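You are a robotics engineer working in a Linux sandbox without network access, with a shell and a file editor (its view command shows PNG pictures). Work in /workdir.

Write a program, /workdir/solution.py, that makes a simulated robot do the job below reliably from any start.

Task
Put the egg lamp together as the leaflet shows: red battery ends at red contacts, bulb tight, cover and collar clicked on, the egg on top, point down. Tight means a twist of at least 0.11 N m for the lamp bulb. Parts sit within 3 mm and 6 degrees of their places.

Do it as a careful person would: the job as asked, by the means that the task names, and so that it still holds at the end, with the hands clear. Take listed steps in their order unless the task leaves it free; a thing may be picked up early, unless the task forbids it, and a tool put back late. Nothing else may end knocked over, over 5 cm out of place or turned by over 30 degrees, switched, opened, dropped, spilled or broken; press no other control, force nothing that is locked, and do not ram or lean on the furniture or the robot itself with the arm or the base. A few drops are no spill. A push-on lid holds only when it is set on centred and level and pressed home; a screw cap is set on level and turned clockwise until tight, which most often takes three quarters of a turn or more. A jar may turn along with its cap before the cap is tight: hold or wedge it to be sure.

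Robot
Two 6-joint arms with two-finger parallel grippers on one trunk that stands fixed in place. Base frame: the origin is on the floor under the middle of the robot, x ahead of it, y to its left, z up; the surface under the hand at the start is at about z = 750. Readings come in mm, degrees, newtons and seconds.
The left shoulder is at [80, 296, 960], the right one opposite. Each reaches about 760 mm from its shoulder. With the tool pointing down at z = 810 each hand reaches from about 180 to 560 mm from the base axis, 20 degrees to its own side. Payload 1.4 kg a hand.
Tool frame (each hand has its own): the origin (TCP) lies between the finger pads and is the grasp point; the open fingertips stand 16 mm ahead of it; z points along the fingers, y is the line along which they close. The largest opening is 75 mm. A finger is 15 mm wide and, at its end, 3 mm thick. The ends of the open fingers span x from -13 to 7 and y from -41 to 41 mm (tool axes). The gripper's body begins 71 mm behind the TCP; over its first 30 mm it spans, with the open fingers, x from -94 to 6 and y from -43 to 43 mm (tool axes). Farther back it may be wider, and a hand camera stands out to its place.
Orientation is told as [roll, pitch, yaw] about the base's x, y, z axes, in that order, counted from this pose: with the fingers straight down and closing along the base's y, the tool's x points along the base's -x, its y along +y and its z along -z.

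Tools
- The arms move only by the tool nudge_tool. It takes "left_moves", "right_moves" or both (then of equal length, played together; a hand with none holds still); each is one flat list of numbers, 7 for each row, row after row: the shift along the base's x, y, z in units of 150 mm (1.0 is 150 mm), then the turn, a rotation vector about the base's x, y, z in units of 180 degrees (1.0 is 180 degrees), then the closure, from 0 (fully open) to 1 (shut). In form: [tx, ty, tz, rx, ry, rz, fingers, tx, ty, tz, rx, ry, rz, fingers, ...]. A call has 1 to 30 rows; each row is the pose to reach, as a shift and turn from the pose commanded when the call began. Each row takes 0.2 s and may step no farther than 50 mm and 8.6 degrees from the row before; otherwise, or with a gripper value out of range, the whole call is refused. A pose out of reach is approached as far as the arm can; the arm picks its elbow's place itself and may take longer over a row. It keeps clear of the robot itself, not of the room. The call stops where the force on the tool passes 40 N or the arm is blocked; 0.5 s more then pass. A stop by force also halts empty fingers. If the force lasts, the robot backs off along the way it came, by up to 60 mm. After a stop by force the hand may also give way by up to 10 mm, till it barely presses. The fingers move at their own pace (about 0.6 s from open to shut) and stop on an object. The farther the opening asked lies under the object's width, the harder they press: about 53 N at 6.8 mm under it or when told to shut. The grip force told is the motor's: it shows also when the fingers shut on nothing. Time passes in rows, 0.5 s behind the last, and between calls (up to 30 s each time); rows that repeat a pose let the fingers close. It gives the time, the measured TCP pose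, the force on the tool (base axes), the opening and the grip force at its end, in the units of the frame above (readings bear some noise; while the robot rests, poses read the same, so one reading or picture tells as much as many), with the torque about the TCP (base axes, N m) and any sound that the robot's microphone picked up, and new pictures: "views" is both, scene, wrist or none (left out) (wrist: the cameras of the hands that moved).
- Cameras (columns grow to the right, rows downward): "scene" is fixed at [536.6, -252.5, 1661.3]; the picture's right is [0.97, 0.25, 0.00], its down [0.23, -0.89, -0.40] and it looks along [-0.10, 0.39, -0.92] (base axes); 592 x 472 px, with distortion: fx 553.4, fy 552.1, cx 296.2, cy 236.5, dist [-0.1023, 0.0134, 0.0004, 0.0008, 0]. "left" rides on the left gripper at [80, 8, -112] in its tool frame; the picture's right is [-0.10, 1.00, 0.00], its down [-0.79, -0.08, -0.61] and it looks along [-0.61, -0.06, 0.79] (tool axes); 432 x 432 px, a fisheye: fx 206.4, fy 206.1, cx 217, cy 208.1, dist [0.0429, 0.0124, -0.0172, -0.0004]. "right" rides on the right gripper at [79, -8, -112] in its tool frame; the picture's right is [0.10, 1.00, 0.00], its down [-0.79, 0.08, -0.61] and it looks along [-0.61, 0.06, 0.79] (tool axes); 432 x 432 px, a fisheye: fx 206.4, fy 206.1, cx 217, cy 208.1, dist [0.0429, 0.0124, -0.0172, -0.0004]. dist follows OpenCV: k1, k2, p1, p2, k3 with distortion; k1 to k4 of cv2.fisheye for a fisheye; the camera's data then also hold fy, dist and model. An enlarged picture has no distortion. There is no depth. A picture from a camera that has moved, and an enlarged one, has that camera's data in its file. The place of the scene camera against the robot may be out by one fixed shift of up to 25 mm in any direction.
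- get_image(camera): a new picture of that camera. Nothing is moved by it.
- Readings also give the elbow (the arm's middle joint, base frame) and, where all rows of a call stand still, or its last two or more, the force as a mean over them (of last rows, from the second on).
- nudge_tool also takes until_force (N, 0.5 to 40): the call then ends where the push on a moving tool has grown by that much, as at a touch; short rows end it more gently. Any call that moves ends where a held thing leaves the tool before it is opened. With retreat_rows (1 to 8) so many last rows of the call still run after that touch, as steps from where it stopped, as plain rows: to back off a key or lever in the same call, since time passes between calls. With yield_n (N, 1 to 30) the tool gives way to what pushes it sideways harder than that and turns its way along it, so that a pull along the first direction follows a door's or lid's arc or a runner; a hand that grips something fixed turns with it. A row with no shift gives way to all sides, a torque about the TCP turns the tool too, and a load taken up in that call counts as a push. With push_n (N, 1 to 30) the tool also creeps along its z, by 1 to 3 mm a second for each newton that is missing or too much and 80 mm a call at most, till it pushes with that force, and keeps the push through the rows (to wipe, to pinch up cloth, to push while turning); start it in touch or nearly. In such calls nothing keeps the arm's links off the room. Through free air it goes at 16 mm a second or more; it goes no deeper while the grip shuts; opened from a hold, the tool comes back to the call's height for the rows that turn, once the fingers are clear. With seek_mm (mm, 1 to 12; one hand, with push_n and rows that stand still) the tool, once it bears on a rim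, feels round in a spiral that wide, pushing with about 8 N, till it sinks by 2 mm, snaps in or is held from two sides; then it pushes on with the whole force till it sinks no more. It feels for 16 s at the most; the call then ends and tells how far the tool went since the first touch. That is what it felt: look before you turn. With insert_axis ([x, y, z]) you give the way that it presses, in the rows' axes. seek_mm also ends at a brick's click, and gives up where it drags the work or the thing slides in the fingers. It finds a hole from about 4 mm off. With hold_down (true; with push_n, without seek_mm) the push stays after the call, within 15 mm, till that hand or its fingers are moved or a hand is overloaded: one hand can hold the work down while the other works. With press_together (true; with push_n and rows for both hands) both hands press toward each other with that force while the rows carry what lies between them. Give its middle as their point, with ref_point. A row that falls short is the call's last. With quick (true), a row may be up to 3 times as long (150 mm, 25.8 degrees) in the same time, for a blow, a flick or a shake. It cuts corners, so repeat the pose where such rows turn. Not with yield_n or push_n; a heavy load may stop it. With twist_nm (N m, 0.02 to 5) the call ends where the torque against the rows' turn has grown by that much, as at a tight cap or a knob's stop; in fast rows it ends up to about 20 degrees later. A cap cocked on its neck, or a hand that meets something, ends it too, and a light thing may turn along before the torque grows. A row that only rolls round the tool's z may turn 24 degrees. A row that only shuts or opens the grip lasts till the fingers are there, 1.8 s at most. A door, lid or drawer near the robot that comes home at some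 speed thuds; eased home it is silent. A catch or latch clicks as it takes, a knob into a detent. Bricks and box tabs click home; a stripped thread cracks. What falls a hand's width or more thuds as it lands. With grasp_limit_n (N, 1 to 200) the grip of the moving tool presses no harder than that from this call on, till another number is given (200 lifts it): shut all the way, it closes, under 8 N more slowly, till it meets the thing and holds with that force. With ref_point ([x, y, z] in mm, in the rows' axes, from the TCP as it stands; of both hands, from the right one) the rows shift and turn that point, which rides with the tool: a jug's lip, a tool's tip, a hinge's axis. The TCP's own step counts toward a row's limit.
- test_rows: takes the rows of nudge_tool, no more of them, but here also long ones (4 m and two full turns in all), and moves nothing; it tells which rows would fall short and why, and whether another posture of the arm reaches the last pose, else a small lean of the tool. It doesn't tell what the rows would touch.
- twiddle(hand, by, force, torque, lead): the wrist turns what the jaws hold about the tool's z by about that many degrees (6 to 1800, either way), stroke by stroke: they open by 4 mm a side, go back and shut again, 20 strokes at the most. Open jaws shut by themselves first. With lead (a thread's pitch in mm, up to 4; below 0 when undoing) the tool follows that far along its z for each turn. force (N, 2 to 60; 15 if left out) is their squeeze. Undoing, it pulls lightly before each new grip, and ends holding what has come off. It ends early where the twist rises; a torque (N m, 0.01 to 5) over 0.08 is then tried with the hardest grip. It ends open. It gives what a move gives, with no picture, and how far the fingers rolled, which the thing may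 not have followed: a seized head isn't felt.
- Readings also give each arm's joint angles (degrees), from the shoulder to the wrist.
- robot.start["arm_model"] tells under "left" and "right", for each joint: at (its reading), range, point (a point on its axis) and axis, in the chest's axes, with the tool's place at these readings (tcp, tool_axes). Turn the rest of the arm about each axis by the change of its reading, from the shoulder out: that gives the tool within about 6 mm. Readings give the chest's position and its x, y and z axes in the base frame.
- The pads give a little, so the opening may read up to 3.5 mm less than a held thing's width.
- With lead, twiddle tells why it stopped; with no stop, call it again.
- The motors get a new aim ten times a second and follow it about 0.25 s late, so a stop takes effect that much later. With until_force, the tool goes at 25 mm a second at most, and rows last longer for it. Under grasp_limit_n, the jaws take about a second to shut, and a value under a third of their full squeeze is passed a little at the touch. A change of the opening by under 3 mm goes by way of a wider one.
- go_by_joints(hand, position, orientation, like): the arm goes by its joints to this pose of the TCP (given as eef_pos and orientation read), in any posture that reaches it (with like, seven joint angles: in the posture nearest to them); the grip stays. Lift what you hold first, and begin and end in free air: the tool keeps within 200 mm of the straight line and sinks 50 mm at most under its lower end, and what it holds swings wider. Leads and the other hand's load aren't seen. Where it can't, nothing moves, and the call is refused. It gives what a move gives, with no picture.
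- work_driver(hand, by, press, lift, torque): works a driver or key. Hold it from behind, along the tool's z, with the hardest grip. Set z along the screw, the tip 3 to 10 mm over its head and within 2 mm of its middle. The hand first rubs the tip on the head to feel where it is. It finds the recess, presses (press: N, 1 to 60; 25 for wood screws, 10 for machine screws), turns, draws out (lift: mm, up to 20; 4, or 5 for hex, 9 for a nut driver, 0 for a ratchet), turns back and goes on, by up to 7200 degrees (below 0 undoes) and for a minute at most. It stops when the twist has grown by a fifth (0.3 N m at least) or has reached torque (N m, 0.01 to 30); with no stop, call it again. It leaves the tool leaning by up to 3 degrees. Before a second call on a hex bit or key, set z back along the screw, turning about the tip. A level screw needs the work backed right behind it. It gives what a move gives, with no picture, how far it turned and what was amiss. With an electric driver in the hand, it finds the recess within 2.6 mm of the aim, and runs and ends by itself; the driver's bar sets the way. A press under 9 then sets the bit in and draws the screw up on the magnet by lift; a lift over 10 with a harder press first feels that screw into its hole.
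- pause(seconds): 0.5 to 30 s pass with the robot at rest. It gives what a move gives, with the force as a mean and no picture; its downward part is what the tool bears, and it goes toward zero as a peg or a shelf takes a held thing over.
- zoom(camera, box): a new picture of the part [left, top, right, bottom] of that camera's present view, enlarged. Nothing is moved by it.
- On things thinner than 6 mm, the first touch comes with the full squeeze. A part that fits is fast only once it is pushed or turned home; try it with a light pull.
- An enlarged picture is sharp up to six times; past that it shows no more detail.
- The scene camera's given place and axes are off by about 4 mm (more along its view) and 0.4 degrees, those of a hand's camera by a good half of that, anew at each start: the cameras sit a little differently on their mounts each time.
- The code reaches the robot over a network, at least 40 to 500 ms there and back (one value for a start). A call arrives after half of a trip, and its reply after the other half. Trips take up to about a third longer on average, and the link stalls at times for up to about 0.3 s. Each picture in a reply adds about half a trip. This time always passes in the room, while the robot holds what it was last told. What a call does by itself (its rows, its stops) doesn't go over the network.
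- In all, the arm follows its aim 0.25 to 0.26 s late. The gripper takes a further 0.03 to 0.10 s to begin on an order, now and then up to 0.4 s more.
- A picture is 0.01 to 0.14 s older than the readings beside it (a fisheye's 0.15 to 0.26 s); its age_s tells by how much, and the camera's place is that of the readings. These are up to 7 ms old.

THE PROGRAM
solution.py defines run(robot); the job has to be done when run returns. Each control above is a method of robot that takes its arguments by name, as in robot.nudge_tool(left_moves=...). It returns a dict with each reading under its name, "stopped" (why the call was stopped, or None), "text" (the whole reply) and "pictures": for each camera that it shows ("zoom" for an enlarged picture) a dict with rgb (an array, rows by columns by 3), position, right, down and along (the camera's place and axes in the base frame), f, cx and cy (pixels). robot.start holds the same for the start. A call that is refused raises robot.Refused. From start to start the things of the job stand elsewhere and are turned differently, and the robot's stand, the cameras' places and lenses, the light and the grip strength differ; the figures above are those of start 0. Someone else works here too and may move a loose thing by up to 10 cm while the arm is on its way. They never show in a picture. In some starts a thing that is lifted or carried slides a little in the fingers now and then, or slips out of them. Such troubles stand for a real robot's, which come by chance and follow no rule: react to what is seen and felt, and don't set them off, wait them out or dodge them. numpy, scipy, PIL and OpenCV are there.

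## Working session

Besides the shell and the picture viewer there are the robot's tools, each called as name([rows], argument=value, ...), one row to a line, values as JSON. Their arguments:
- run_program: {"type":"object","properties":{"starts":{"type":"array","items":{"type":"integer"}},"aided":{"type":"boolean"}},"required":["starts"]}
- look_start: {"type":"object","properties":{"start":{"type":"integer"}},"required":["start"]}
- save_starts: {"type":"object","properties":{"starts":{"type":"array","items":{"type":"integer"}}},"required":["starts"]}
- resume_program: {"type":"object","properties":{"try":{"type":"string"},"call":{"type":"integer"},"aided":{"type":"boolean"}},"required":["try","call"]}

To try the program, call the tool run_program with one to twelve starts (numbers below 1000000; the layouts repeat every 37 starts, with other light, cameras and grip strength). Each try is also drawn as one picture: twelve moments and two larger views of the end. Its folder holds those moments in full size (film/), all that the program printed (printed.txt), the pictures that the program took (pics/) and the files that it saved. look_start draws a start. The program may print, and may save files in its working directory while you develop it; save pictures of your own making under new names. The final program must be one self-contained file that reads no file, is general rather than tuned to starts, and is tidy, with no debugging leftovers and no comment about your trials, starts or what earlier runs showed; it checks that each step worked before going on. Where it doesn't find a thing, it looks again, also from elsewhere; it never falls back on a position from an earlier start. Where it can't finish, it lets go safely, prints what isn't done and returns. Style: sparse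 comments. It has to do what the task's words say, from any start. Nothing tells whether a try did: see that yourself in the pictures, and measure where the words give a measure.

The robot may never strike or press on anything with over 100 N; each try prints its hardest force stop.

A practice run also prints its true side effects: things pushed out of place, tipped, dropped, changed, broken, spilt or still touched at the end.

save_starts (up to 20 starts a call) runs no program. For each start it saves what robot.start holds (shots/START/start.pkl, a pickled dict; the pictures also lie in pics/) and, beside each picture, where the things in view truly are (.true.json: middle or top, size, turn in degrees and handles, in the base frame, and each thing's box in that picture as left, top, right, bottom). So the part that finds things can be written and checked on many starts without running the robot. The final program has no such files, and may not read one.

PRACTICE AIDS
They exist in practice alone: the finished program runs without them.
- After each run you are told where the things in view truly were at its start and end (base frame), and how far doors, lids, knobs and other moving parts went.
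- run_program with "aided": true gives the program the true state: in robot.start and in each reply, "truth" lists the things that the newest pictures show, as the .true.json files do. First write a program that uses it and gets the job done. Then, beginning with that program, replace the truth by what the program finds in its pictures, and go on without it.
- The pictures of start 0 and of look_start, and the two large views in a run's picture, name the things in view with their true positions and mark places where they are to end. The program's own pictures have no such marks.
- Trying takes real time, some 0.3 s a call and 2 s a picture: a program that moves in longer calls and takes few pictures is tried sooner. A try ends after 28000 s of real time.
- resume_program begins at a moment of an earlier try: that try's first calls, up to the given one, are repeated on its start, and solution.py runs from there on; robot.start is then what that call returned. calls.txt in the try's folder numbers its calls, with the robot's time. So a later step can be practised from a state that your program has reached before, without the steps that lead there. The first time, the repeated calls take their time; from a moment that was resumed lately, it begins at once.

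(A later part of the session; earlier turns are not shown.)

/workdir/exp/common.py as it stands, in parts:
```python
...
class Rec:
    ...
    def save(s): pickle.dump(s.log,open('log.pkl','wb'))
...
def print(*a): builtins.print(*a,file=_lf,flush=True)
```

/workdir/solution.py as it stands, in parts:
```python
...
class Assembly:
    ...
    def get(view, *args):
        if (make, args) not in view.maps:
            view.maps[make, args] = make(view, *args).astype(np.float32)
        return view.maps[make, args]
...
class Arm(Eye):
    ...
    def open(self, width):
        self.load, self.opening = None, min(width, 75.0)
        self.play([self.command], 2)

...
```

View /workdir/tmp/rec_030_a.png

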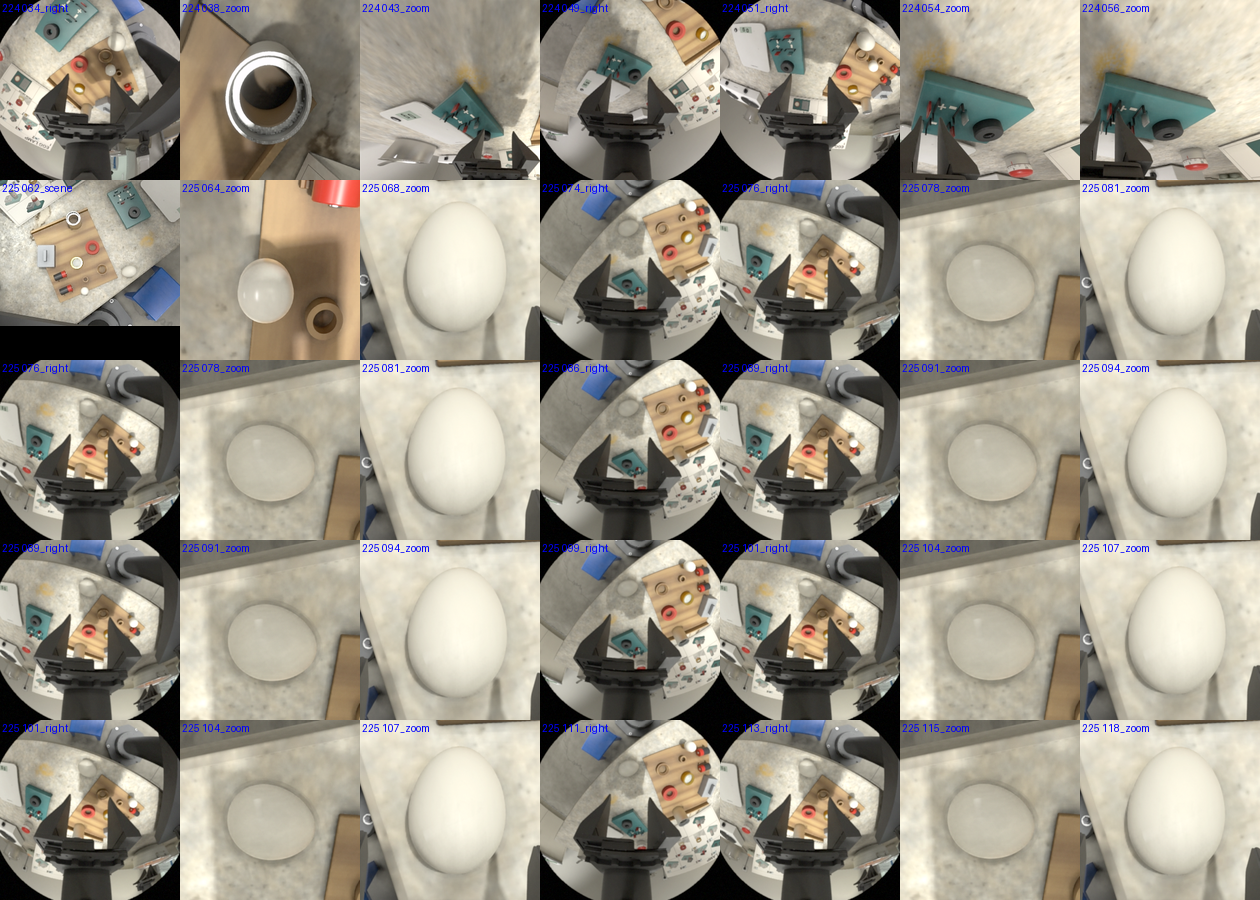

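View /workdir/tmp/rec_030_b.png

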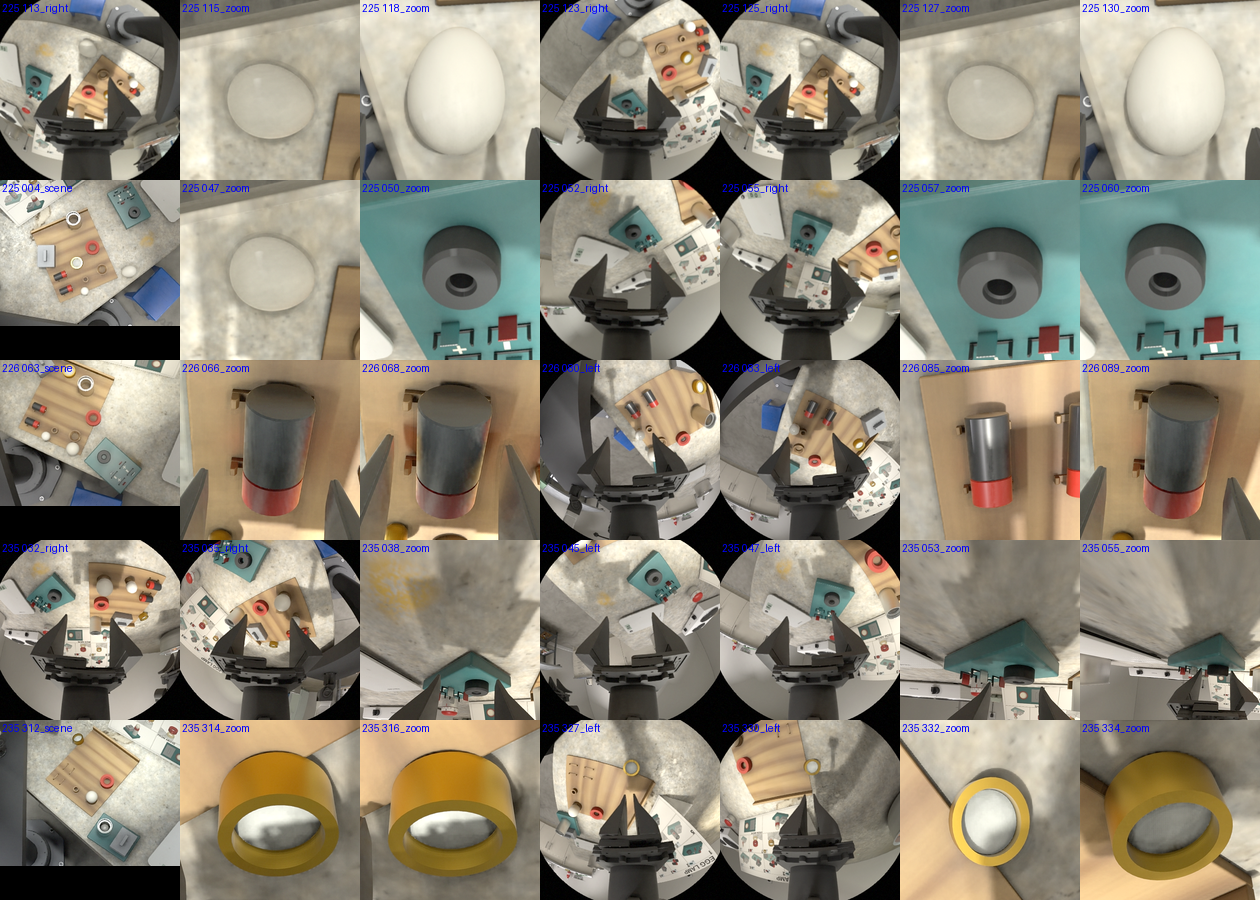

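```bash
cd /workdir && echo 226; sed -n 45,66p runs/030_start226/calls.txt | cut -c1-200; echo 235; python3 - <<'E'
import glob,os
from PIL import Image, ImageDraw
import numpy as np
d='runs/030_start235'
P=sorted(glob.glob(d+'/pics/*.png'))[3:];C=[l.split() for l in open(d+'/calls.txt')]
sh=[int(c[0]) for c in C if c[3] in('zoom','get_image')];m=dict(zip(sh,P))
for c in C:
    n=int(c[0]);near=[int(os.path.basename(m[s])[:3]) for s in sh if s<=n][-1:] 
    if near and 310<=near[0]<=336: print(' '.join(c),os.path.basename(m.get(n,'')))
def br(im):
    a=np.array(im.convert('RGB'))/1.;a=(np.clip(a/np.percentile(a,99.5),0,1)**.7*255).astype(np.uint8);return Image.fromarray(a)
L=[f'runs/030_start225/pics/{n}.png' for n in '000_scene 004_scene 174_scene 196_zoom 219_zoom 225_zoom 227_scene 237_zoom'.split()]
L+=[p for p in sorted(glob.glob('runs/030_start235/pics/*scene.png')) if int(os.path.basename(p)[:3]) in (0,312)]
L+=['runs/030_start235/pics/316_zoom.png','runs/030_start235/pics/327_left.png']
S=340;W=Image.new('RGB',(4*S,3*S))
for k,p in enumerate(L):
    im=Image.open(p)
    if 'scene' in p: im=im.crop((120,100,440,380))
    f=S/max(im.size);im=br(im).resize((int(im.width*f),int(im.height*f)),Image.LANCZOS);ImageDraw.Draw(im).text((2,2),p[14:17]+' '+os.path.basename(p)[:-4],fill='blue');W.paste(im,(k%4*S,k//4*S))
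W.save('tmp/chk_030.png')
E
grep -n "def grasp" -A75 solution.py | head -150
```

```text
226
45 124.5 s nudge_tool
46 124.5 s get_image
47 130.0 s nudge_tool
48 130.2 s get_image
49 140.0 s nudge_tool
50 140.0 s zoom
51 143.1 s nudge_tool
52 143.2 s zoom
53 145.7 s nudge_tool
54 147.8 s nudge_tool
55 149.2 s nudge_tool
56 150.6 s nudge_tool
57 153.1 s nudge_tool
58 153.9 s go_by_joints
59 154.7 s go_by_joints
60 159.8 s nudge_tool
61 164.6 s nudge_tool
62 164.7 s get_image
63 168.5 s nudge_tool
64 168.6 s get_image
65 172.0 s nudge_tool
66 172.1 s zoom
235
270 659.0 s zoom 310_zoom.png
271 665.9 s nudge_tool 
272 666.1 s get_image 312_scene.png
273 674.6 s nudge_tool 
274 674.8 s zoom 314_zoom.png
275 677.9 s nudge_tool 
276 678.1 s zoom 316_zoom.png
277 679.9 s nudge_tool 
278 682.5 s nudge_tool 
279 684.8 s nudge_tool 
280 686.2 s nudge_tool 
281 687.1 s go_by_joints 
282 688.6 s nudge_tool 
283 690.1 s nudge_tool 
284 692.8 s nudge_tool 
285 693.7 s go_by_joints 
286 699.6 s nudge_tool 
287 699.8 s get_image 327_left.png
288 703.8 s nudge_tool 
289 704.0 s get_image 330_left.png
290 707.5 s nudge_tool 
291 707.7 s zoom 332_zoom.png
292 713.7 s nudge_tool 
293 713.9 s zoom 334_zoom.png
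294 715.4 s go_by_joints 
295 716.8 s nudge_tool 
296 717.7 s go_by_joints 
297 725.8 s nudge_tool 
```

View /workdir/tmp/chk_030.png

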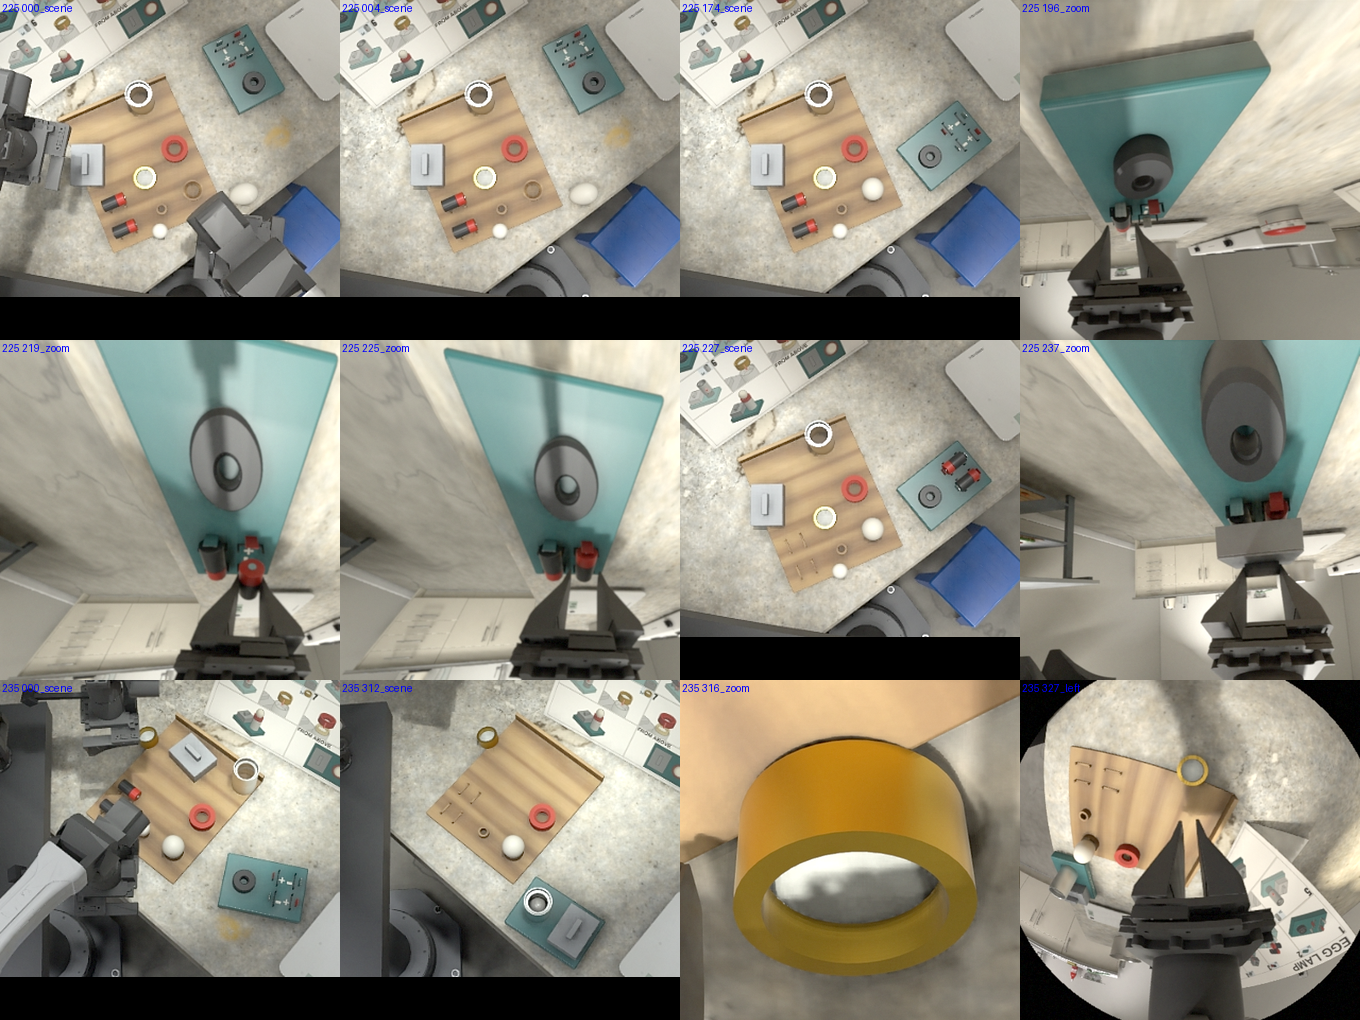

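```bash
cd /workdir && grep -n "^def \|^class \|    def " solution.py | tr '\n' ';' | cut -c1-6000; echo; wc solution.py; grep -n "open(\|pickle\|truth\|imwrite\|\.save(" solution.py
```

```text
18:def rot(vector):;23:def rotvec(R):;27:def rx(a):;32:def ry(a):;37:def rz(a):;42:def pose(p=(0, 0, 0), R=None):;50:def inv(T):;54:def apply(T, points):;58:def shifted(T, by):;62:def unit(v):;67:def norm(v):;71:def yaw_of(T):;75:def angle(a, b):;79:def swing(a, b):;84:def between(A, B, t):;100:def shoulder(hand):;104:def chain(hand, q):;119:def forward(hand, q):;123:def inverse(hand, T):;145:class View:;148:    def __init__(self, picture):;160:    def distort(self, a, b):;168:    def stretch(self, theta):;172:    def project(self, points):;186:    def rays(self, pixels):;201:    def scale(self, point):;205:    def inside(self, pixels, margin=2):;214:def circle(r, z, step):;220:def segment(a, b, step):;226:def around(corners, pitch):;231:class Block:;234:    def __init__(self, low, high, bevel=0.0, drawn=True):;239:    def skin(self):;244:    def distance(self, P):;248:    def hides(self, P, eye, margin):;255:    def edges(self, eye, step):;274:class Hull:;277:    def __init__(self, one_end, other_end, pitch):;282:    def skin(self):;286:    def distance(self, P):;289:    def hides(self, P, eye, margin):;294:    def edges(self, eye, step):;298:class Turned:;303:    def __init__(self, outline, rings=(), at=(0, 0, 0), drawn=True):;314:    def skin(self):;318:    def distance(self, P):;325:    def hides(self, P, eye, margin):;335:    def silhouette(self, eye, step):;350:        def along(values, s):;356:    def edges(self, eye, step):;369:class Shape:;372:    def __init__(self, solids, lines=(), step=2.0, paints=()):;377:    def distance(self, P):;380:    def hides(self, P, eye, margin=-0.3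):;386:    def edges(self, eye, coarser=1.0):;396:class Assembly:;399:    def __init__(self, members):;402:    def edges(self, eye, coarser=1.0):;427:def ring(r, z):;431:def base_shape():;452:def board_shape():;463:def scale_shape():;469:def battery_shape():;475:def cover_shape():;480:def bulb_shape():;486:def chimney_shape():;491:def lens_shape():;496:def collar_shape():;501:def egg_shape():;507:def turns(step, period=360, lean=0, height=0.0):;512:def upright(height, lean=0):;535:def finger_section(back, thick):;540:def hand_shape(width, whole=False):;552:def finger_edges(width):;564:def sample(image, pixels):;573:def kept(make):;575:    def get(view, *args):;582:def opponents(rgb):;587:def ramp(x, low, high):;592:def smooth(view):;597:def tones(view):;603:def open_part(view):;612:def colour(view, name):;623:def grain(view, blur):;631:def showing(view, P, screens):;642:def outline(view, shape, T, screens=()):;648:def normals(view, T, P, tangent):;654:def edge_offsets(view, u, n, sigma):;674:def spread(shift, turn, axes=np.eye(3)):;681:def difference(T, T0):;685:def stepped(T, x):;692:def refine(views, shape, T, doubt, slack, screens=(), expected=None):;714:def paint_match(views, shape, R, places):;724:def edge_match(views, shape, R, places, step):;743:def likely_poses(views, shape, turns, places, step, count):;760:def best_fit(views, shape, guesses, doubt, slack, screens=(), expected=None, enough=0.75):;770:def lattice(middle, reach, step):;778:class Trouble(Exception):;781:    def __init__(self, text, *to_seek):;786:class Lost(Trouble):;787:    def __init__(self, thing):;791:def carry(point, pivot):;798:class Belief:;803:    def __init__(self):;806:    def blend(self, slot, share, doubt):;812:    def reset(self, member, doubt):;818:    def relative(self, thing, eye):;825: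    def update(self, thing, eye, fit):;837:class Thing:;838:    def __init__(self, name):;842:    def absorb(self, step):;846:    def doubt(self, shift, turn):;850:    def skin(self):;854:class Eye:;857:    def __init__(self, robot, name):;861:    def snap(self):;864:    def zoom(self, points):;873:class SceneCamera(Eye):;874:    def __init__(self, robot):;878:    def camera(self):;881:    def absorb(self, step):;884:    def lever(self, point):;887:    def place(self, view):;892:class Arm(Eye):;898:    def __init__(self, robot, name, sounds):;909:    def note(self, reply):;916:    def true(self, reading):;920:    def joints_for(self, T):;923:    def room(self, T):;932:    def T(self):;936:    def aim(self):;939:    def camera(self):;942:    def absorb(self, step):;945:    def lever(self, point):;951:    def place(self, view):;959:    def reading_for(self, q):;964:    def play(self, readings, rest=0, may_stop=False, **options):;984:    def slide(self, *way, step=8.0, **options):;994:    def swing(self, A, B, step):;1004:    def realign(self):;1015:    def relax(self):;1021:    def holding(self):;1024:    def open(self, width):;1028:    def close(self, force):;1038:def levelled(T):;1042:def heading(hand, point):;1047:def span(hand, points):;1051:class Watcher:;1054:    def __init__(self, robot):;1066:    def others(self, *but):;1069:    def loose(self):;1072:    def gap(self, points, *ignored):;1082:    def looks_of(self, thing):;1088:    def ground(self, middle, reach, step):;1096:    def put(self, thing, T, doubt):;1100:    def carry_mounted(self):;1104:    def read_contacts(self, view):;1111:    def fade_play(self, arm):;1120:    def sight(self, eye, view, thing, guesses=()):;1141:    def hiding_places(self, thing, middle, reach):;1155:    def search(self, thing, views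, middle, reach, enough=0.7, sieves=()):;1176:    def find_board(self, eye, view):;1188:    def find_table_edge(self, views):;1197:    def align_fingers(self, arm, views):;1209:    def register(self, arm, view):;1221:    def look(self, arm, thing, view=None):;1230:    def look_at_load(self, arm, view=None):;1274:def hold_pose(grip, lean, spin):;1282:def backed(T, by):;1286:def stand_off(thing, hold):;1292:def tilt_of(tool):;1296:def transfer(here, there):;1302:class Planner(Watcher):;1305:    def clearance(self, thing, T, hold, opening):;1310:    def closing_gap(self, thing, tool, width):;1315:    def best_stand(self, arm, thing, T, grip, holds):;1342:    def ways_to_hold(self, thing, T):;1351:    def raised(self, arm, T, level):;1363:    def skin_of(self, arm):;1368:    

 2091 11692 94317 solution.py
1024:    def open(self, width):
1619:        arm.open(opening)
2032:                arm.open(arm.width + 12)
```

```bash
cd /workdir && sed -n 1004,1036p solution.py; sed -n 1575,1700p solution.py; sed -n 2015,2091p solution.py
```

```text
    def realign(self):
        """After a stop the commanded pose is not known well: in free air, set it anew."""
        angles = Rotation.from_matrix(self.reading[:3, :3] @ FINGERS_DOWN).as_euler("xyz", degrees=True)
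        posture = np.insert(inverse(self.name, self.reading), 2, 0)
        self.command = self.reading
        try:
            self.note(self.robot.go_by_joints(hand=self.name, position=self.command[:3, 3].tolist(),
                                              orientation=angles.tolist(), like=posture.tolist()))
        except self.robot.Refused:
            pass

    def relax(self):
        """Take the strain out of the arm by aiming at where it is."""
        strain = norm(difference(self.command, self.reading))
        if strain > 2:
            self.play([between(self.command, self.reading, t) for t in np.linspace(0, 1, 4 + int(strain / 8))[1:]], 1)

    def holding(self):
        return max(0.8, self.grip.width - 6) < self.width

    def open(self, width):
        self.load, self.opening = None, min(width, 75.0)
        self.play([self.command], 2)

    def close(self, force):
        self.opening = 0.0
        self.play([self.command], 3, grasp_limit_n=force)


# ---------------------------------------------------------------- looking

AHEAD = np.array([450, 0, TABLE])

    """The chimney's ends differ only by the lip inside its top."""
    P, tangent = outline(view, chimney.shape, chimney.T)
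    lip = np.hypot(P[:, 0], P[:, 1]) < 20
    return lip.sum() > 20 and edge_offsets(view, *normals(view, chimney.T, P[lip], tangent[lip]), 2.5)[1].mean() < 0.3


class Handler(Surveyor):
    """Takes, sets down, presses and turns things."""

    def check_room(self, arm, thing, T, hold, opening):
        if arm.room(T @ hold) < -4 or self.clearance(thing, T, hold, opening) < -2:
            raise Trouble("the hand has no room at the %s" % thing.name)

    def take(self, arm, thing, grip, stand):
        """Close the fingers on the thing, following it by sight."""
        self.use(arm)
        planned, back = thing.T, stand_off(thing, stand.hold)
        arm.opening = stand.opening
        self.travel(arm, backed(thing.T @ stand.hold, back))
        view = arm.zoom(thing.skin())
        if not self.look(arm, thing, view):
            raise Lost(thing)
        if thing.name == "chimney" and angle(thing.T[:3, 2], UP) > 45 and lip_missing(view, thing):
            thing.T = thing.T @ pose(R=ry(180))
        T, moved = thing.T @ stand.hold, difference(thing.T, planned)
        if norm(moved[:3]) > 8 or norm(moved[3:]) > 10:
            raise Trouble("the %s does not lie as expected" % thing.name)
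        self.check_room(arm, thing, thing.T, stand.hold, stand.opening)
        arm.slide(*[backed(T, back - 3)] * 2, T, step=5, rest=3)
        if norm(arm.T[:3, 3] - T[:3, 3]) > 7:
            raise Trouble("the fingers do not get round the %s" % thing.name)
        if self.look(arm, thing) and norm((thing.T @ stand.hold - T)[:3, 3]) > 1:
            arm.slide(thing.T @ stand.hold, step=3, rest=2)
        grasp = inv(arm.T) @ thing.T
        arm.close(grip.force)
        arm.grip = grip
        if not arm.holding() or arm.width > grip.width + 4:
            raise Trouble("the fingers missed the %s" % thing.name)
        arm.load, arm.grasp = thing, shifted(grasp, (0, -apply(grasp, grip.point)[1], 0))

    def release(self, arm, opening):
        thing, hold = arm.load, inv(arm.grasp)
        arm.relax()
        self.put(thing, arm.T @ arm.grasp, thing.doubt(1, 2))
        arm.open(opening)
        arm.slide(backed(arm.aim, stand_off(thing, hold)), step=5, rest=2)

    def pick(self, thing, way):
        arm = way.arm
        self.take(arm, thing, way.grip, way.pick)
        self.mounted.pop(thing, None)
        thing.taken_from.append(thing.T)
        arm.picked_at = arm.aim
        arm.slide(shifted(arm.aim, RISE[thing.name] * UP), step=6, rest=2)
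        self.check_load(arm)

    def check_load(self, arm, view=None):
        if not arm.holding():
            raise Lost(arm.load)
        if not self.look_at_load(arm, view) and view:
            self.look_at_load(arm)

    def leaving_stand(self, arm, goal, slant=0):
        hold = inv(stepped(arm.grasp, np.r_[0, 0, 0, 0, slant, 0]))
        return self.best_stand(arm, arm.load, goal, arm.grip, [pose(R=rz(a)) @ hold for a in spins_of(arm.load)])

    def set_down(self, arm, support, place, stand, rise):
        """Lower the held thing by sight to a place in the support's frame."""
        thing, place = arm.load, place @ stand.hold @ arm.grasp

        def tool(height):
            return shifted(support.T @ place, height * UP) @ inv(arm.grasp)

        def measure():
            view = arm.zoom(np.r_[apply(arm.T @ arm.grasp, thing.shape.skin), support.skin()])
            self.check_load(arm, view)
            if not self.look(arm, support, view) and support is self.base:
                raise Lost(support)
            self.check_room(arm, thing, support.T @ place, inv(arm.grasp), stand.opening)

        self.travel(arm, tool(rise + 4))
        for _ in range(2):
            for height in (rise - 3, rise - 5):
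                measure()
                arm.slide(tool(height), step=4, rest=3)
            if self.sink(arm, tool(min(rise - 15, 14)), 4) and self.sink(arm, tool(-2), 6):
                return
            arm.slide(tool(rise + 4), step=5, rest=3)
        raise Trouble("the %s does not go into its place" % thing.name)

    def sink(self, arm, goal, within):
        """Lower the tool to the goal; where a rim holds it up, rub lightly round in a widening spiral."""
        way = [goal]
        for first in range(0, 1350, 150):
            arm.slide(*way, step=3, rest=1)
            short = arm.T[2, 3] - goal[2, 3]
            if short < within:
                return True
            arc = [shifted(goal, (2 + a / 400) * rz(a)[:, 0]) for a in range(first, first + 180, 30)]
            way = [shifted(T, (short - 1.5) * UP) for T in arc] + arc[-1:]
        return False

    def nestle(self, arm):
        """Press lightly and circle inward, so that a round thing bears all round and won't roll when let go."""
        seat = shifted(arm.aim, -3 * UP)
        arm.slide(*[shifted(seat, min(a / 60, (900 - a) / 250) * rz(a)[:, 0]) for a in range(0, 901, 45)], rest=1)

    def clicked(self):
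        """Whether a catch has taken, and not let go again, since the last part was put in place."""
        catches = [sound for sound in self.sounds if sound in ("snap", "click", "pop")]
        return bool(catches) and catches[-1] != "pop"

    def click_home(self, arm):
        """Press down, harder and harder, until a catch is heard."""
        start = arm.aim
        for depth in (4, 9, 15, 22):
            if not self.clicked():
                arm.slide(shifted(start, -depth * UP), step=2, rest=1)

    def press(self, arm, part, top, opening):
        """Press a part home on both sides of its middle, with the fingertips under the wrist."""
        self.use(arm)
        R = rz(heading(arm.name, part.T[:3, 3])) @ ry(-11) @ FINGERS_DOWN

        def tool(height):
            return pose(part.T[:3, 3] + (top + height) * UP - R @ FINGERTIP, R)
            if not self.sits(part, home):
                raise Trouble("the bulb sticks before it is home")
        self.mounted[part] = home
        self.fixed.append(part)
        self.sounds.clear()

    def free_hands(self):
        """Get the hands clear of whatever they touch; returns the things that they no longer hold."""
        dropped = []
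        for arm in (self.right, self.left):
            arm.relax()
            if arm.load:
                arm.play([arm.command], 3)
                arm.load.T = arm.T @ arm.grasp
            if arm.load and (arm.load not in self.loose() or not arm.holding()):
                dropped, arm.load = dropped + [arm.load], None
            if not arm.load and not arm.opening:
                arm.open(arm.width + 12)
            if self.gap(apply(arm.T, self.skin_of(arm)), arm.load) < 8:
                arm.slide(shifted(arm.T, 30 * UP) if arm.load else backed(arm.T, 35), step=5, rest=2)
            arm.realign()
        return dropped

    def recover(self, trouble):
        dropped = self.free_hands()
        for part, home in self.steps():
            if part in dropped and norm((self.base.T @ home - part.T)[:2, 3]) < 30:
                self.mounted.setdefault(part, home)  # it may have fallen into its place: look there first
        for thing in dict.fromkeys(trouble.to_seek + dropped):
            if thing not in (self.left.load, self.right.load):
                self.refind(thing)

    def steps(self):
        named = {part.name: part for part in self.parts}
        bays = [pose((BAY_X, bay * BAY_Y, 43), ry(math.copysign(90, red))) for bay, red in self.redness.items()]
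        batteries = [part for part in self.parts if part.name == "battery"]
        return list(zip(batteries, bays)) + [(named[name], home) for name, home in HOMES.items()]

    def persist(self, action, *arguments):
        trouble = None
        for _ in range(7):
            try:
                if trouble:
                    self.recover(trouble)
                return action(*arguments)
            except Trouble as new:
                trouble = new
        raise trouble

    def work(self):
        self.persist(self.survey)
        self.persist(self.draw_base_near)
        for part, home in self.steps():
            self.persist(self.take_stock)
            self.persist(self.mount, part, home)

    def withdraw(self):
        for arm in self.laden():
            self.lay_aside(arm)
        for arm in (self.right, self.left):
            self.park(arm)


def run(robot):
    job = Job(robot)
    try:
        job.work()
        print("The lamp is put together.")
    except Trouble as trouble:
        missing = [part.name for part, _ in job.steps() if part not in job.fixed]
        print("Not put in place: %s (%s)." % (", ".join(missing), trouble))
    try:
        if len(job.fixed) < len(job.parts):
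            job.persist(job.free_hands)
        job.persist(job.withdraw)
    except Trouble as trouble:
        print("The hands are not clear: %s." % trouble)
```

```bash
cd /workdir && grep -n "realign()" solution.py; python3 - <<'E'
import glob,os
for d in sorted(glob.glob('runs/029_start*')+glob.glob('runs/030_start*')):
    P=sorted(glob.glob(d+'/pics/*.png'))[3:];C=[l.split() for l in open(d+'/calls.txt')]
    sh=[int(c[0]) for c in C if c[3] in('zoom','get_image')];m=dict(zip(sh,P))
    g=[i for i,c in enumerate(C) if c[3]=='go_by_joints']
    print(d[-3:],len(C),'calls; joints at',[C[i][0] for i in g])
    for a,b in zip(g,g[1:]):
        if b-a<=6 and all(c[3]=='nudge_tool' for c in C[a+1:b]):
            s=max(i for i in range(a) if C[i][3] in('zoom','get_image'))
            e=min([i for i in range(b,len(C)) if C[i][3] in('zoom','get_image')]+[len(C)-1])
            print('    ',' '.join((os.path.basename(m[int(c[0])])[:-4] if int(c[0]) in m else '%s:%s%.1f'%(c[0],c[3][0],float(c[1])-float(p[1]))) for p,c in zip(C[s-1:e],C[s:e+1])))
E
```

```text
1740:            arm.realign()
2035:            arm.realign()
212 322 calls; joints at ['161', '174', '186', '199', '212', '219', '220']
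     251_zoom 219:g1.3 220:g0.7 221:n6.3 222:n5.3 256_left
213 294 calls; joints at ['151', '162', '173', '184', '197']
214 369 calls; joints at ['171', '183', '195', '207', '219', '232', '244', '256']
215 299 calls; joints at ['142', '154', '166', '178', '191', '217', '218']
     254_zoom 217:g1.2 218:g0.9 219:n3.3 258_left
216 272 calls; joints at ['128', '140', '151', '164', '176']
217 323 calls; joints at ['180', '192', '203', '214', '227']
218 324 calls; joints at ['82', '83', '155', '167', '178', '190', '202', '239', '242']
     102_zoom 80:n1.9 81:n2.5 82:g0.9 83:g0.9 84:n7.1 109_zoom
     274_zoom 239:g1.8 240:n1.5 241:n1.5 242:g0.9 243:n7.1 244:n0.9 282_zoom
219 286 calls; joints at ['139', '151', '163', '175', '187']
220 420 calls; joints at ['102', '104', '196', '207', '218', '230', '241', '252', '264', '275', '287']
     127_zoom 102:g1.2 103:n1.4 104:g1.0 105:n3.0 133_left
221 318 calls; joints at ['27', '28', '155', '168', '180', '192', '205']
     036_zoom 27:g1.4 28:g0.8 29:n3.2 041_right
222 319 calls; joints at ['171', '184', '195', '208', '221']
223 275 calls; joints at ['127', '138', '149', '160', '172']
224 318 calls; joints at ['32', '33', '168', '180', '192', '204', '216']
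     043_zoom 31:n2.1 32:g1.1 33:g1.1 34:n3.5 049_right
225 422 calls; joints at ['53', '54', '64', '65', '75', '76', '85', '86', '96', '97', '174', '176', '246', '258', '270', '282', '293', '305', '317']
     068_zoom 52:n2.0 53:g1.1 54:g1.1 55:n4.8 074_right
     081_zoom 63:n2.1 64:g1.1 65:g1.1 66:n4.7 086_right
     094_zoom 74:n2.0 75:g1.1 76:g1.0 77:n4.8 099_right
     107_zoom 85:g1.5 86:g1.1 87:n4.7 111_right
     118_zoom 95:n2.1 96:g1.1 97:g1.2 98:n4.7 123_right
     202_zoom 173:n2.0 174:g1.1 175:n1.7 176:g1.1 177:n6.5 208_zoom
226 318 calls; joints at ['58', '59', '176', '188', '200', '212', '224']
     068_zoom 53:n2.5 54:n2.1 55:n1.4 56:n1.4 57:n2.5 58:g0.8 59:g0.8 60:n5.1 61:n4.8 080_left
227 300 calls; joints at ['137', '149', '160', '172', '184']
228 293 calls; joints at ['146', '158', '170', '182', '195']
229 289 calls; joints at ['147', '158', '169', '180', '192']
230 332 calls; joints at ['178', '191', '203', '215', '227', '239']
231 325 calls; joints at ['168', '180', '192', '204', '216', '228']
232 349 calls; joints at ['198', '211', '223', '235', '248']
233 309 calls; joints at ['133', '145', '157', '168', '180']
234 395 calls; joints at ['199', '211', '223', '235', '247', '259', '271', '284', '296']
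235 366 calls; joints at ['28', '29', '174', '187', '200', '212', '224', '236', '248', '281', '285', '294', '296']
     038_zoom 28:g1.5 29:g0.9 30:n6.2 31:n6.0 045_left
     316_zoom 277:n1.8 278:n2.6 279:n2.3 280:n1.4 281:g0.9 282:n1.5 283:n1.5 284:n2.7 285:g0.9 286:n5.9 327_left
     334_zoom 294:g1.5 295:n1.4 296:g0.9 297:n8.1 339_zoom
```

```bash
cd /workdir && cmp solution.py tmp/final_029.py && cat > solution.py <<'E'
def run(robot):
    s = robot.start
    print({k: s[k] for k in s if "width" in k or "gripper_force" in k or k in ("stopped", "clock") or "eef_pos" in k})
    print(s["text"][:500])
E
python3 - <<'E'
import os
from PIL import Image, ImageDraw
import numpy as np
def br(im):
    a=np.array(im.convert('RGB'))/1.;a=(np.clip(a/np.percentile(a,99.5),0,1)**.7*255).astype(np.uint8);return Image.fromarray(a)
import glob
rows=[('029_start212',251),('029_start218',102),('029_start218',274),('030_start225',202),('030_start235',334)]
S=250;W=Image.new('RGB',(5*S,5*S))
for i,(d,n) in enumerate(rows):
    P=sorted(glob.glob(f'runs/{d}/pics/*.png'));k=[j for j,p in enumerate(P) if int(os.path.basename(p)[:3])==n][0]
    for j,p in enumerate(P[k-2:k+3]):
        im=Image.open(p)
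        if 'scene' in p: im=im.crop((120,100,440,380))
        f=S/max(im.size);im=br(im).resize((int(im.width*f),int(im.height*f)),Image.LANCZOS);ImageDraw.Draw(im).text((2,2),d[-3:]+' '+os.path.basename(p)[:-4],fill='blue');W.paste(im,(j*S,i*S))
W.save('tmp/chk_more.png')
E
```

```text
(no output)
```

View /workdir/tmp/chk_more.png

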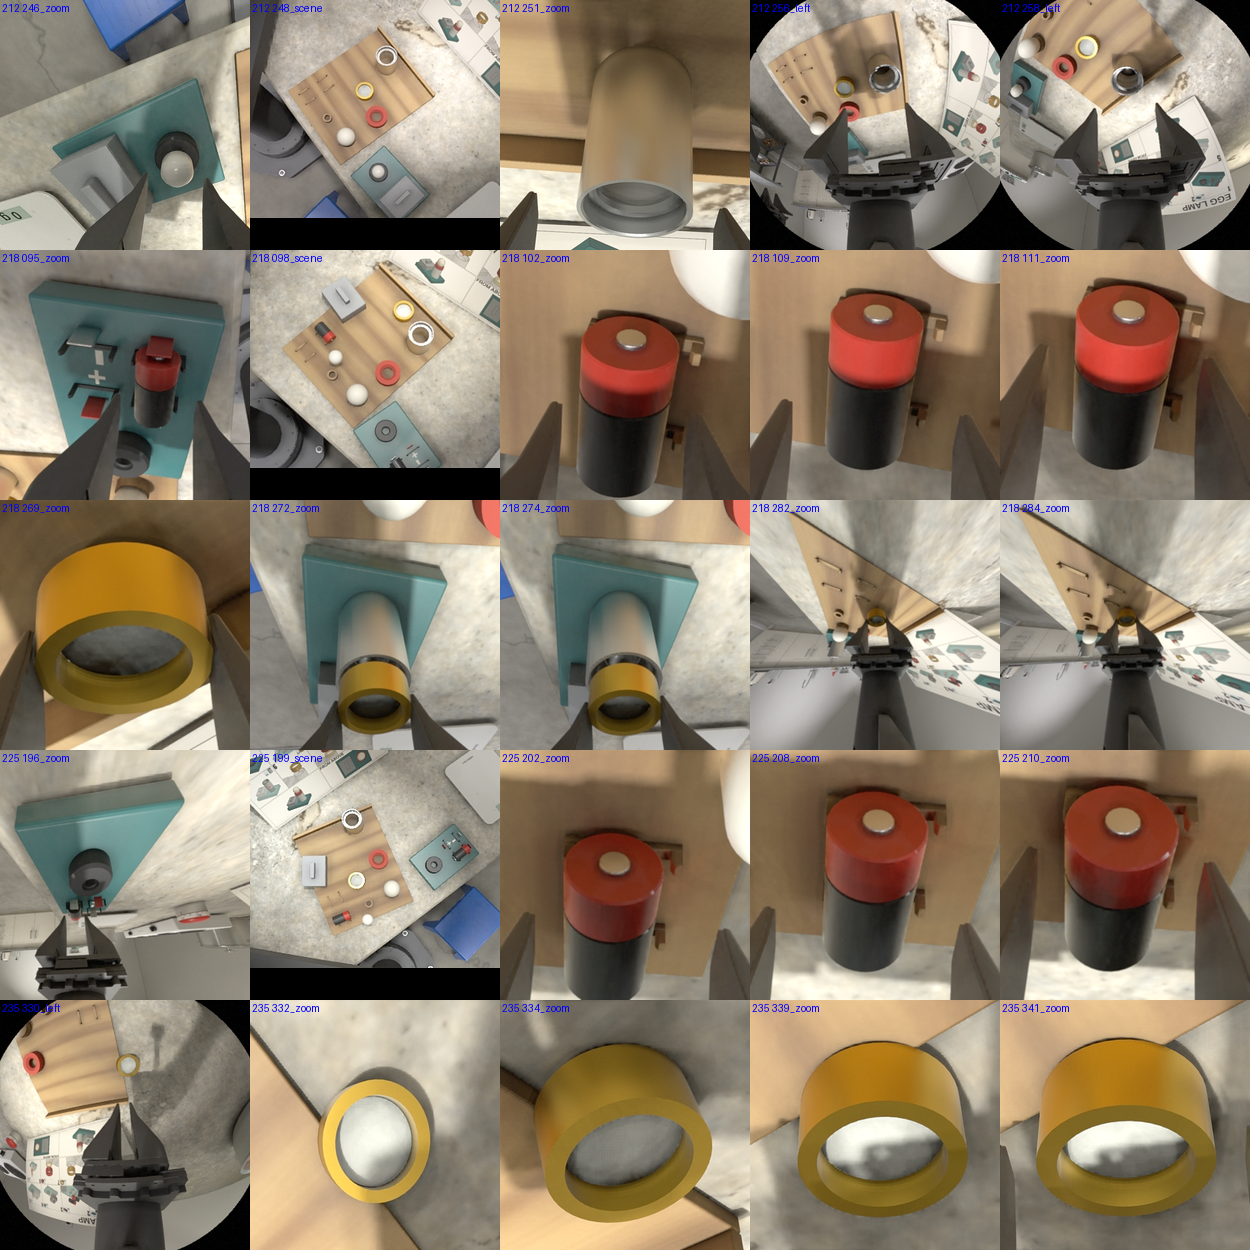

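resume_program(try="030_start226", call=53)

```text
start 226: the program ran to its end; ended at 146 s after 0 calls; force stops 0; side effects: candler cell0 is still touched; picture: runs/031_start226/film.png
truly, at the start (base frame, mm): egg lamp base middle [642.0, -97.0, 774.0], turned 29.0 degrees; battery middle [283.0, 84.0, 774.0], turned -44.0 degrees; battery middle [325.0, 128.0, 774.0], turned -44.0 degrees; lamp chimney middle [509.0, 136.0, 797.0], turned 54.0 degrees; lens middle [471.0, 222.0, 769.0], turned -74.0 degrees; white duck egg middle [390.0, -56.0, 789.0], turned 32.0 degrees; battery cover middle [387.0, 289.0, 782.0], turned 15.0 degrees; lamp bulb middle [317.0, 18.0, 784.0], turned -152.0 degrees; rubber collar middle [495.0, 25.0, 769.0], turned -69.0 degrees; lamp parts board middle [422.0, 114.0, 765.0], turned -44.0 degrees; egg lamp leaflet middle [716.0, 263.0, 883.0], turned -35.0 degrees
truly, at the end (base frame, mm): egg lamp base middle [501.0, -156.0, 774.0], turned 118.0 degrees; battery middle [283.0, 84.0, 774.0], turned -44.0 degrees; battery middle [325.0, 128.0, 774.0], turned -44.0 degrees; lamp chimney middle [509.0, 136.0, 797.0], turned 54.0 degrees; lens middle [471.0, 222.0, 769.0], turned -74.0 degrees; white duck egg middle [390.0, -56.0, 789.0], turned 32.0 degrees; battery cover middle [387.0, 289.0, 782.0], turned 15.0 degrees; lamp bulb middle [317.0, 18.0, 784.0], turned -152.0 degrees; rubber collar middle [495.0, 25.0, 769.0], turned -69.0 degrees; lamp parts board middle [422.0, 114.0, 765.0], turned -44.0 degrees; wide aluminium pot middle [186.0, 804.0, 838.0], turned -45.0 degrees
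truly, parts that move: kitchen scale tare button slides from 0 (shut) to 2 (open) mm: -0 at the start, -0 to -0 on the way, -0 at the end; timer dial turns from 0 (shut) to 355 (open) degrees: 0 at the start, 0 to 0 on the way, 0 at the end
{'stopped': None, 'clock': 145.7, 'left_eef_pos': [260.9, 455.0, 975.8], 'left_width': 75.0, 'left_gripper_force': 0.0, 'right_eef_pos': [289.0, 70.7, 785.8], 'right_width': 24.9, 'right_gripper_force': 30.8}
clock: 145.7
left_eef_pos: [260.9, 455.0, 975.8]
left_orientation: [3.7, -3.0, -20.1]
left_wrist_force: [0.3, -0.7, -0.5]
left_mean force: [-0.16, 0.08, -0.07]
left_wrist_torque: [0.01, 0.01, 0.02]
left_width: 75.0
left_gripper_force: 0.0
left_joint angles: [-30.0, -2.7, 0.0, 107.9, 70.1, 90.0, -50.1]
left_elbow: [65.2, 303.9, 1221.7]
right_eef_pos: [289.0, 70.7, 785.8]
right_orientation: [-4.6, -10.4, -40.4]
right_wrist_force: [0.2, 1.3, 1.7]
right_mean force: [-0.17, 0.01, 0.47]
right_wrist_to
```

resume_program(try="030_start226", call=54)

```text
start 226: the program ran to its end; ended at 148 s after 0 calls; force stops 0; side effects: candler cell0 is still touched; picture: runs/032_start226/film.png
truly, at the start (base frame, mm): egg lamp base middle [642.0, -97.0, 774.0], turned 29.0 degrees; battery middle [283.0, 84.0, 774.0], turned -44.0 degrees; battery middle [325.0, 128.0, 774.0], turned -44.0 degrees; lamp chimney middle [509.0, 136.0, 797.0], turned 54.0 degrees; lens middle [471.0, 222.0, 769.0], turned -74.0 degrees; white duck egg middle [390.0, -56.0, 789.0], turned 32.0 degrees; battery cover middle [387.0, 289.0, 782.0], turned 15.0 degrees; lamp bulb middle [317.0, 18.0, 784.0], turned -152.0 degrees; rubber collar middle [495.0, 25.0, 769.0], turned -69.0 degrees; lamp parts board middle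 [422.0, 114.0, 765.0], turned -44.0 degrees; egg lamp leaflet middle [716.0, 263.0, 883.0], turned -35.0 degrees
truly, at the end (base frame, mm): egg lamp base middle [501.0, -156.0, 774.0], turned 118.0 degrees; battery middle [283.0, 85.0, 800.0], turned -44.0 degrees; battery middle [325.0, 128.0, 774.0], turned -44.0 degrees; lamp chimney middle [509.0, 136.0, 797.0], turned 54.0 degrees; lens middle [471.0, 222.0, 769.0], turned -74.0 degrees; white duck egg middle [390.0, -56.0, 789.0], turned 32.0 degrees; battery cover middle [387.0, 289.0, 782.0], turned 15.0 degrees; lamp bulb middle [317.0, 18.0, 784.0], turned -152.0 degrees; rubber collar middle [495.0, 25.0, 769.0], turned -69.0 degrees; lamp parts board middle [422.0, 114.0, 765.0], turned -44.0 degrees; boiled egg middle [256.0, 663.0, 841.0], turned -8.0 degrees; boiled egg middle [293.0, 688.0, 842.0], turned -144.0 degrees; boiled egg middle [201.0, 689.0, 851.0], turned -171.0 degrees; boiled egg middle [255.0, 706.0, 847.0], turned 60.0 degrees; boiled egg middle [155.0, 692.0, 860.0], turned -56.0 degrees; boiled egg middle [181.0, 728.0, 857.0], turned -151.0 degrees
{'stopped': None, 'clock': 147.8, 'left_eef_pos': [260.9, 455.0, 975.8], 'left_width': 75.0, 'left_gripper_force': 0.0, 'right_eef_pos': [289.2, 71.1, 812.5], 'right_width': 24.9, 'right_gripper_force': 30.8}
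clock: 147.8
left_eef_pos: [260.9, 455.0, 975.8]
left_orientation: [3.7, -3.0, -20.1]
left_wrist_force: [0.3, -0.7, -0.5]
left_mean force: [-0.3, 0.13, -0.13]
left_wrist_torque: [0.01, 0.01, 0.02]
left_width: 75.0
left_gripper_force: 0.0
left_joint angles: [-30.0, -2.7, 0.0, 107.9, 70.1, 90.1, -50.1]
left_elbow: [65.2, 303.9, 1221.7]
right_eef_pos: [289.2, 71.1, 812.5]
right_orientation: [-4.6, -10.4, -40.4]
right_wrist_force: [0.8, 2.2, -0.7]
right_mean force: [0.64, 1.3, -1.2]
right_wrist_torq
```

resume_program(try="030_start226", call=55)

```text
start 226: the program ran to its end; ended at 149 s after 0 calls; force stops 0; side effects: candler cell0 is still touched; picture: runs/033_start226/film.png
truly, at the start (base frame, mm): egg lamp base middle [642.0, -97.0, 774.0], turned 29.0 degrees; battery middle [283.0, 84.0, 774.0], turned -44.0 degrees; battery middle [325.0, 128.0, 774.0], turned -44.0 degrees; lamp chimney middle [509.0, 136.0, 797.0], turned 54.0 degrees; lens middle [471.0, 222.0, 769.0], turned -74.0 degrees; white duck egg middle [390.0, -56.0, 789.0], turned 32.0 degrees; battery cover middle [387.0, 289.0, 782.0], turned 15.0 degrees; lamp bulb middle [317.0, 18.0, 784.0], turned -152.0 degrees; rubber collar middle [495.0, 25.0, 769.0], turned -69.0 degrees; lamp parts board middle [422.0, 114.0, 765.0], turned -44.0 degrees; egg lamp leaflet middle [716.0, 263.0, 883.0], turned -35.0 degrees
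truly, at the end (base frame, mm): egg lamp base middle [501.0, -156.0, 774.0], turned 118.0 degrees; battery middle [283.0, 85.0, 799.0], turned -44.0 degrees; battery middle [325.0, 128.0, 774.0], turned -44.0 degrees; lamp chimney middle [509.0, 136.0, 797.0], turned 54.0 degrees; lens middle [471.0, 222.0, 769.0], turned -74.0 degrees; white duck egg middle [390.0, -56.0, 789.0], turned 32.0 degrees; battery cover middle [387.0, 289.0, 782.0], turned 15.0 degrees; lamp bulb middle [317.0, 18.0, 784.0], turned -152.0 degrees; rubber collar middle [495.0, 25.0, 769.0], turned -69.0 degrees; lamp parts board middle [422.0, 114.0, 765.0], turned -44.0 degrees; boiled egg middle [256.0, 663.0, 841.0], turned -8.0 degrees; boiled egg middle [293.0, 688.0, 842.0], turned -144.0 degrees; boiled egg middle [201.0, 689.0, 851.0], turned -171.0 degrees; boiled egg middle [255.0, 706.0, 847.0], turned 60.0 degrees; boiled egg middle [155.0, 692.0, 860.0], turned -56.0 degrees; boiled egg middle [181.0, 728.0, 857.0], turned -151.0 degrees
{'stopped': None, 'clock': 149.2, 'left_eef_pos': [260.9, 455.0, 975.8], 'left_width': 75.0, 'left_gripper_force': 0.0, 'right_eef_pos': [289.2, 71.1, 812.6], 'right_width': 24.9, 'right_gripper_force': 31.0}
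clock: 149.2
left_eef_pos: [260.9, 455.0, 975.8]
left_orientation: [3.7, -3.0, -20.1]
left_wrist_force: [0.3, -0.7, -0.5]
left_mean force: [-0.22, 0.1, -0.09]
left_wrist_torque: [0.01, 0.01, 0.02]
left_width: 75.0
left_gripper_force: 0.0
left_joint angles: [-30.0, -2.7, 0.0, 107.9, 70.1, 90.1, -50.1]
left_elbow: [65.2, 303.9, 1221.7]
right_eef_pos: [289.2, 71.1, 812.6]
right_orientation: [-4.6, -10.4, -40.4]
right_wrist_force: [0.8, 2.1, -0.7]
right_mean force: [0.63, 1.21, -1.08]
right_wrist_to
```

resume_program(try="030_start226", call=57)

```text
start 226: the program ran to its end; ended at 153 s after 0 calls; force stops 0; side effects: candler cell0 is still touched; picture: runs/034_start226/film.png
truly, at the start (base frame, mm): egg lamp base middle [642.0, -97.0, 774.0], turned 29.0 degrees; battery middle [283.0, 84.0, 774.0], turned -44.0 degrees; battery middle [325.0, 128.0, 774.0], turned -44.0 degrees; lamp chimney middle [509.0, 136.0, 797.0], turned 54.0 degrees; lens middle [471.0, 222.0, 769.0], turned -74.0 degrees; white duck egg middle [390.0, -56.0, 789.0], turned 32.0 degrees; battery cover middle [387.0, 289.0, 782.0], turned 15.0 degrees; lamp bulb middle [317.0, 18.0, 784.0], turned -152.0 degrees; rubber collar middle [495.0, 25.0, 769.0], turned -69.0 degrees; lamp parts board middle [422.0, 114.0, 765.0], turned -44.0 degrees; egg lamp leaflet middle [716.0, 263.0, 883.0], turned -35.0 degrees
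truly, at the end (base frame, mm): egg lamp base middle [501.0, -156.0, 774.0], turned 118.0 degrees; battery middle [281.0, 88.0, 834.0], turned -44.0 degrees; battery middle [325.0, 128.0, 774.0], turned -44.0 degrees; lamp chimney middle [509.0, 136.0, 797.0], turned 54.0 degrees; lens middle [471.0, 222.0, 769.0], turned -74.0 degrees; white duck egg middle [390.0, -56.0, 789.0], turned 32.0 degrees; battery cover middle [387.0, 289.0, 782.0], turned 15.0 degrees; lamp bulb middle [317.0, 18.0, 784.0], turned -152.0 degrees; rubber collar middle [495.0, 25.0, 769.0], turned -69.0 degrees; lamp parts board middle [422.0, 114.0, 765.0], turned -44.0 degrees; boiled egg middle [256.0, 663.0, 841.0], turned -8.0 degrees; boiled egg middle [293.0, 688.0, 842.0], turned -144.0 degrees; boiled egg middle [201.0, 689.0, 851.0], turned -171.0 degrees; boiled egg middle [255.0, 706.0, 847.0], turned 60.0 degrees; boiled egg middle [155.0, 692.0, 860.0], turned -56.0 degrees; boiled egg middle [181.0, 728.0, 857.0], turned -151.0 degrees
{'stopped': None, 'clock': 153.0, 'left_eef_pos': [260.9, 455.0, 975.8], 'left_width': 75.0, 'left_gripper_force': 0.0, 'right_eef_pos': [286.1, 74.6, 846.7], 'right_width': 24.9, 'right_gripper_force': 30.8}
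clock: 153.0
left_eef_pos: [260.9, 455.0, 975.8]
left_orientation: [3.7, -3.0, -20.1]
left_wrist_force: [0.3, -0.7, -0.5]
left_mean force: [-0.29, 0.13, -0.12]
left_wrist_torque: [0.01, 0.01, 0.02]
left_width: 75.0
left_gripper_force: 0.0
left_joint angles: [-30.0, -2.7, 0.0, 107.9, 70.1, 90.1, -50.0]
left_elbow: [65.2, 303.9, 1221.7]
right_eef_pos: [286.1, 74.6, 846.7]
right_orientation: [-4.8, -10.5, -40.1]
right_wrist_force: [0.1, 0.7, -0.8]
right_mean force: [-0.1, -0.2, -1.25]
right_wrist_t
```

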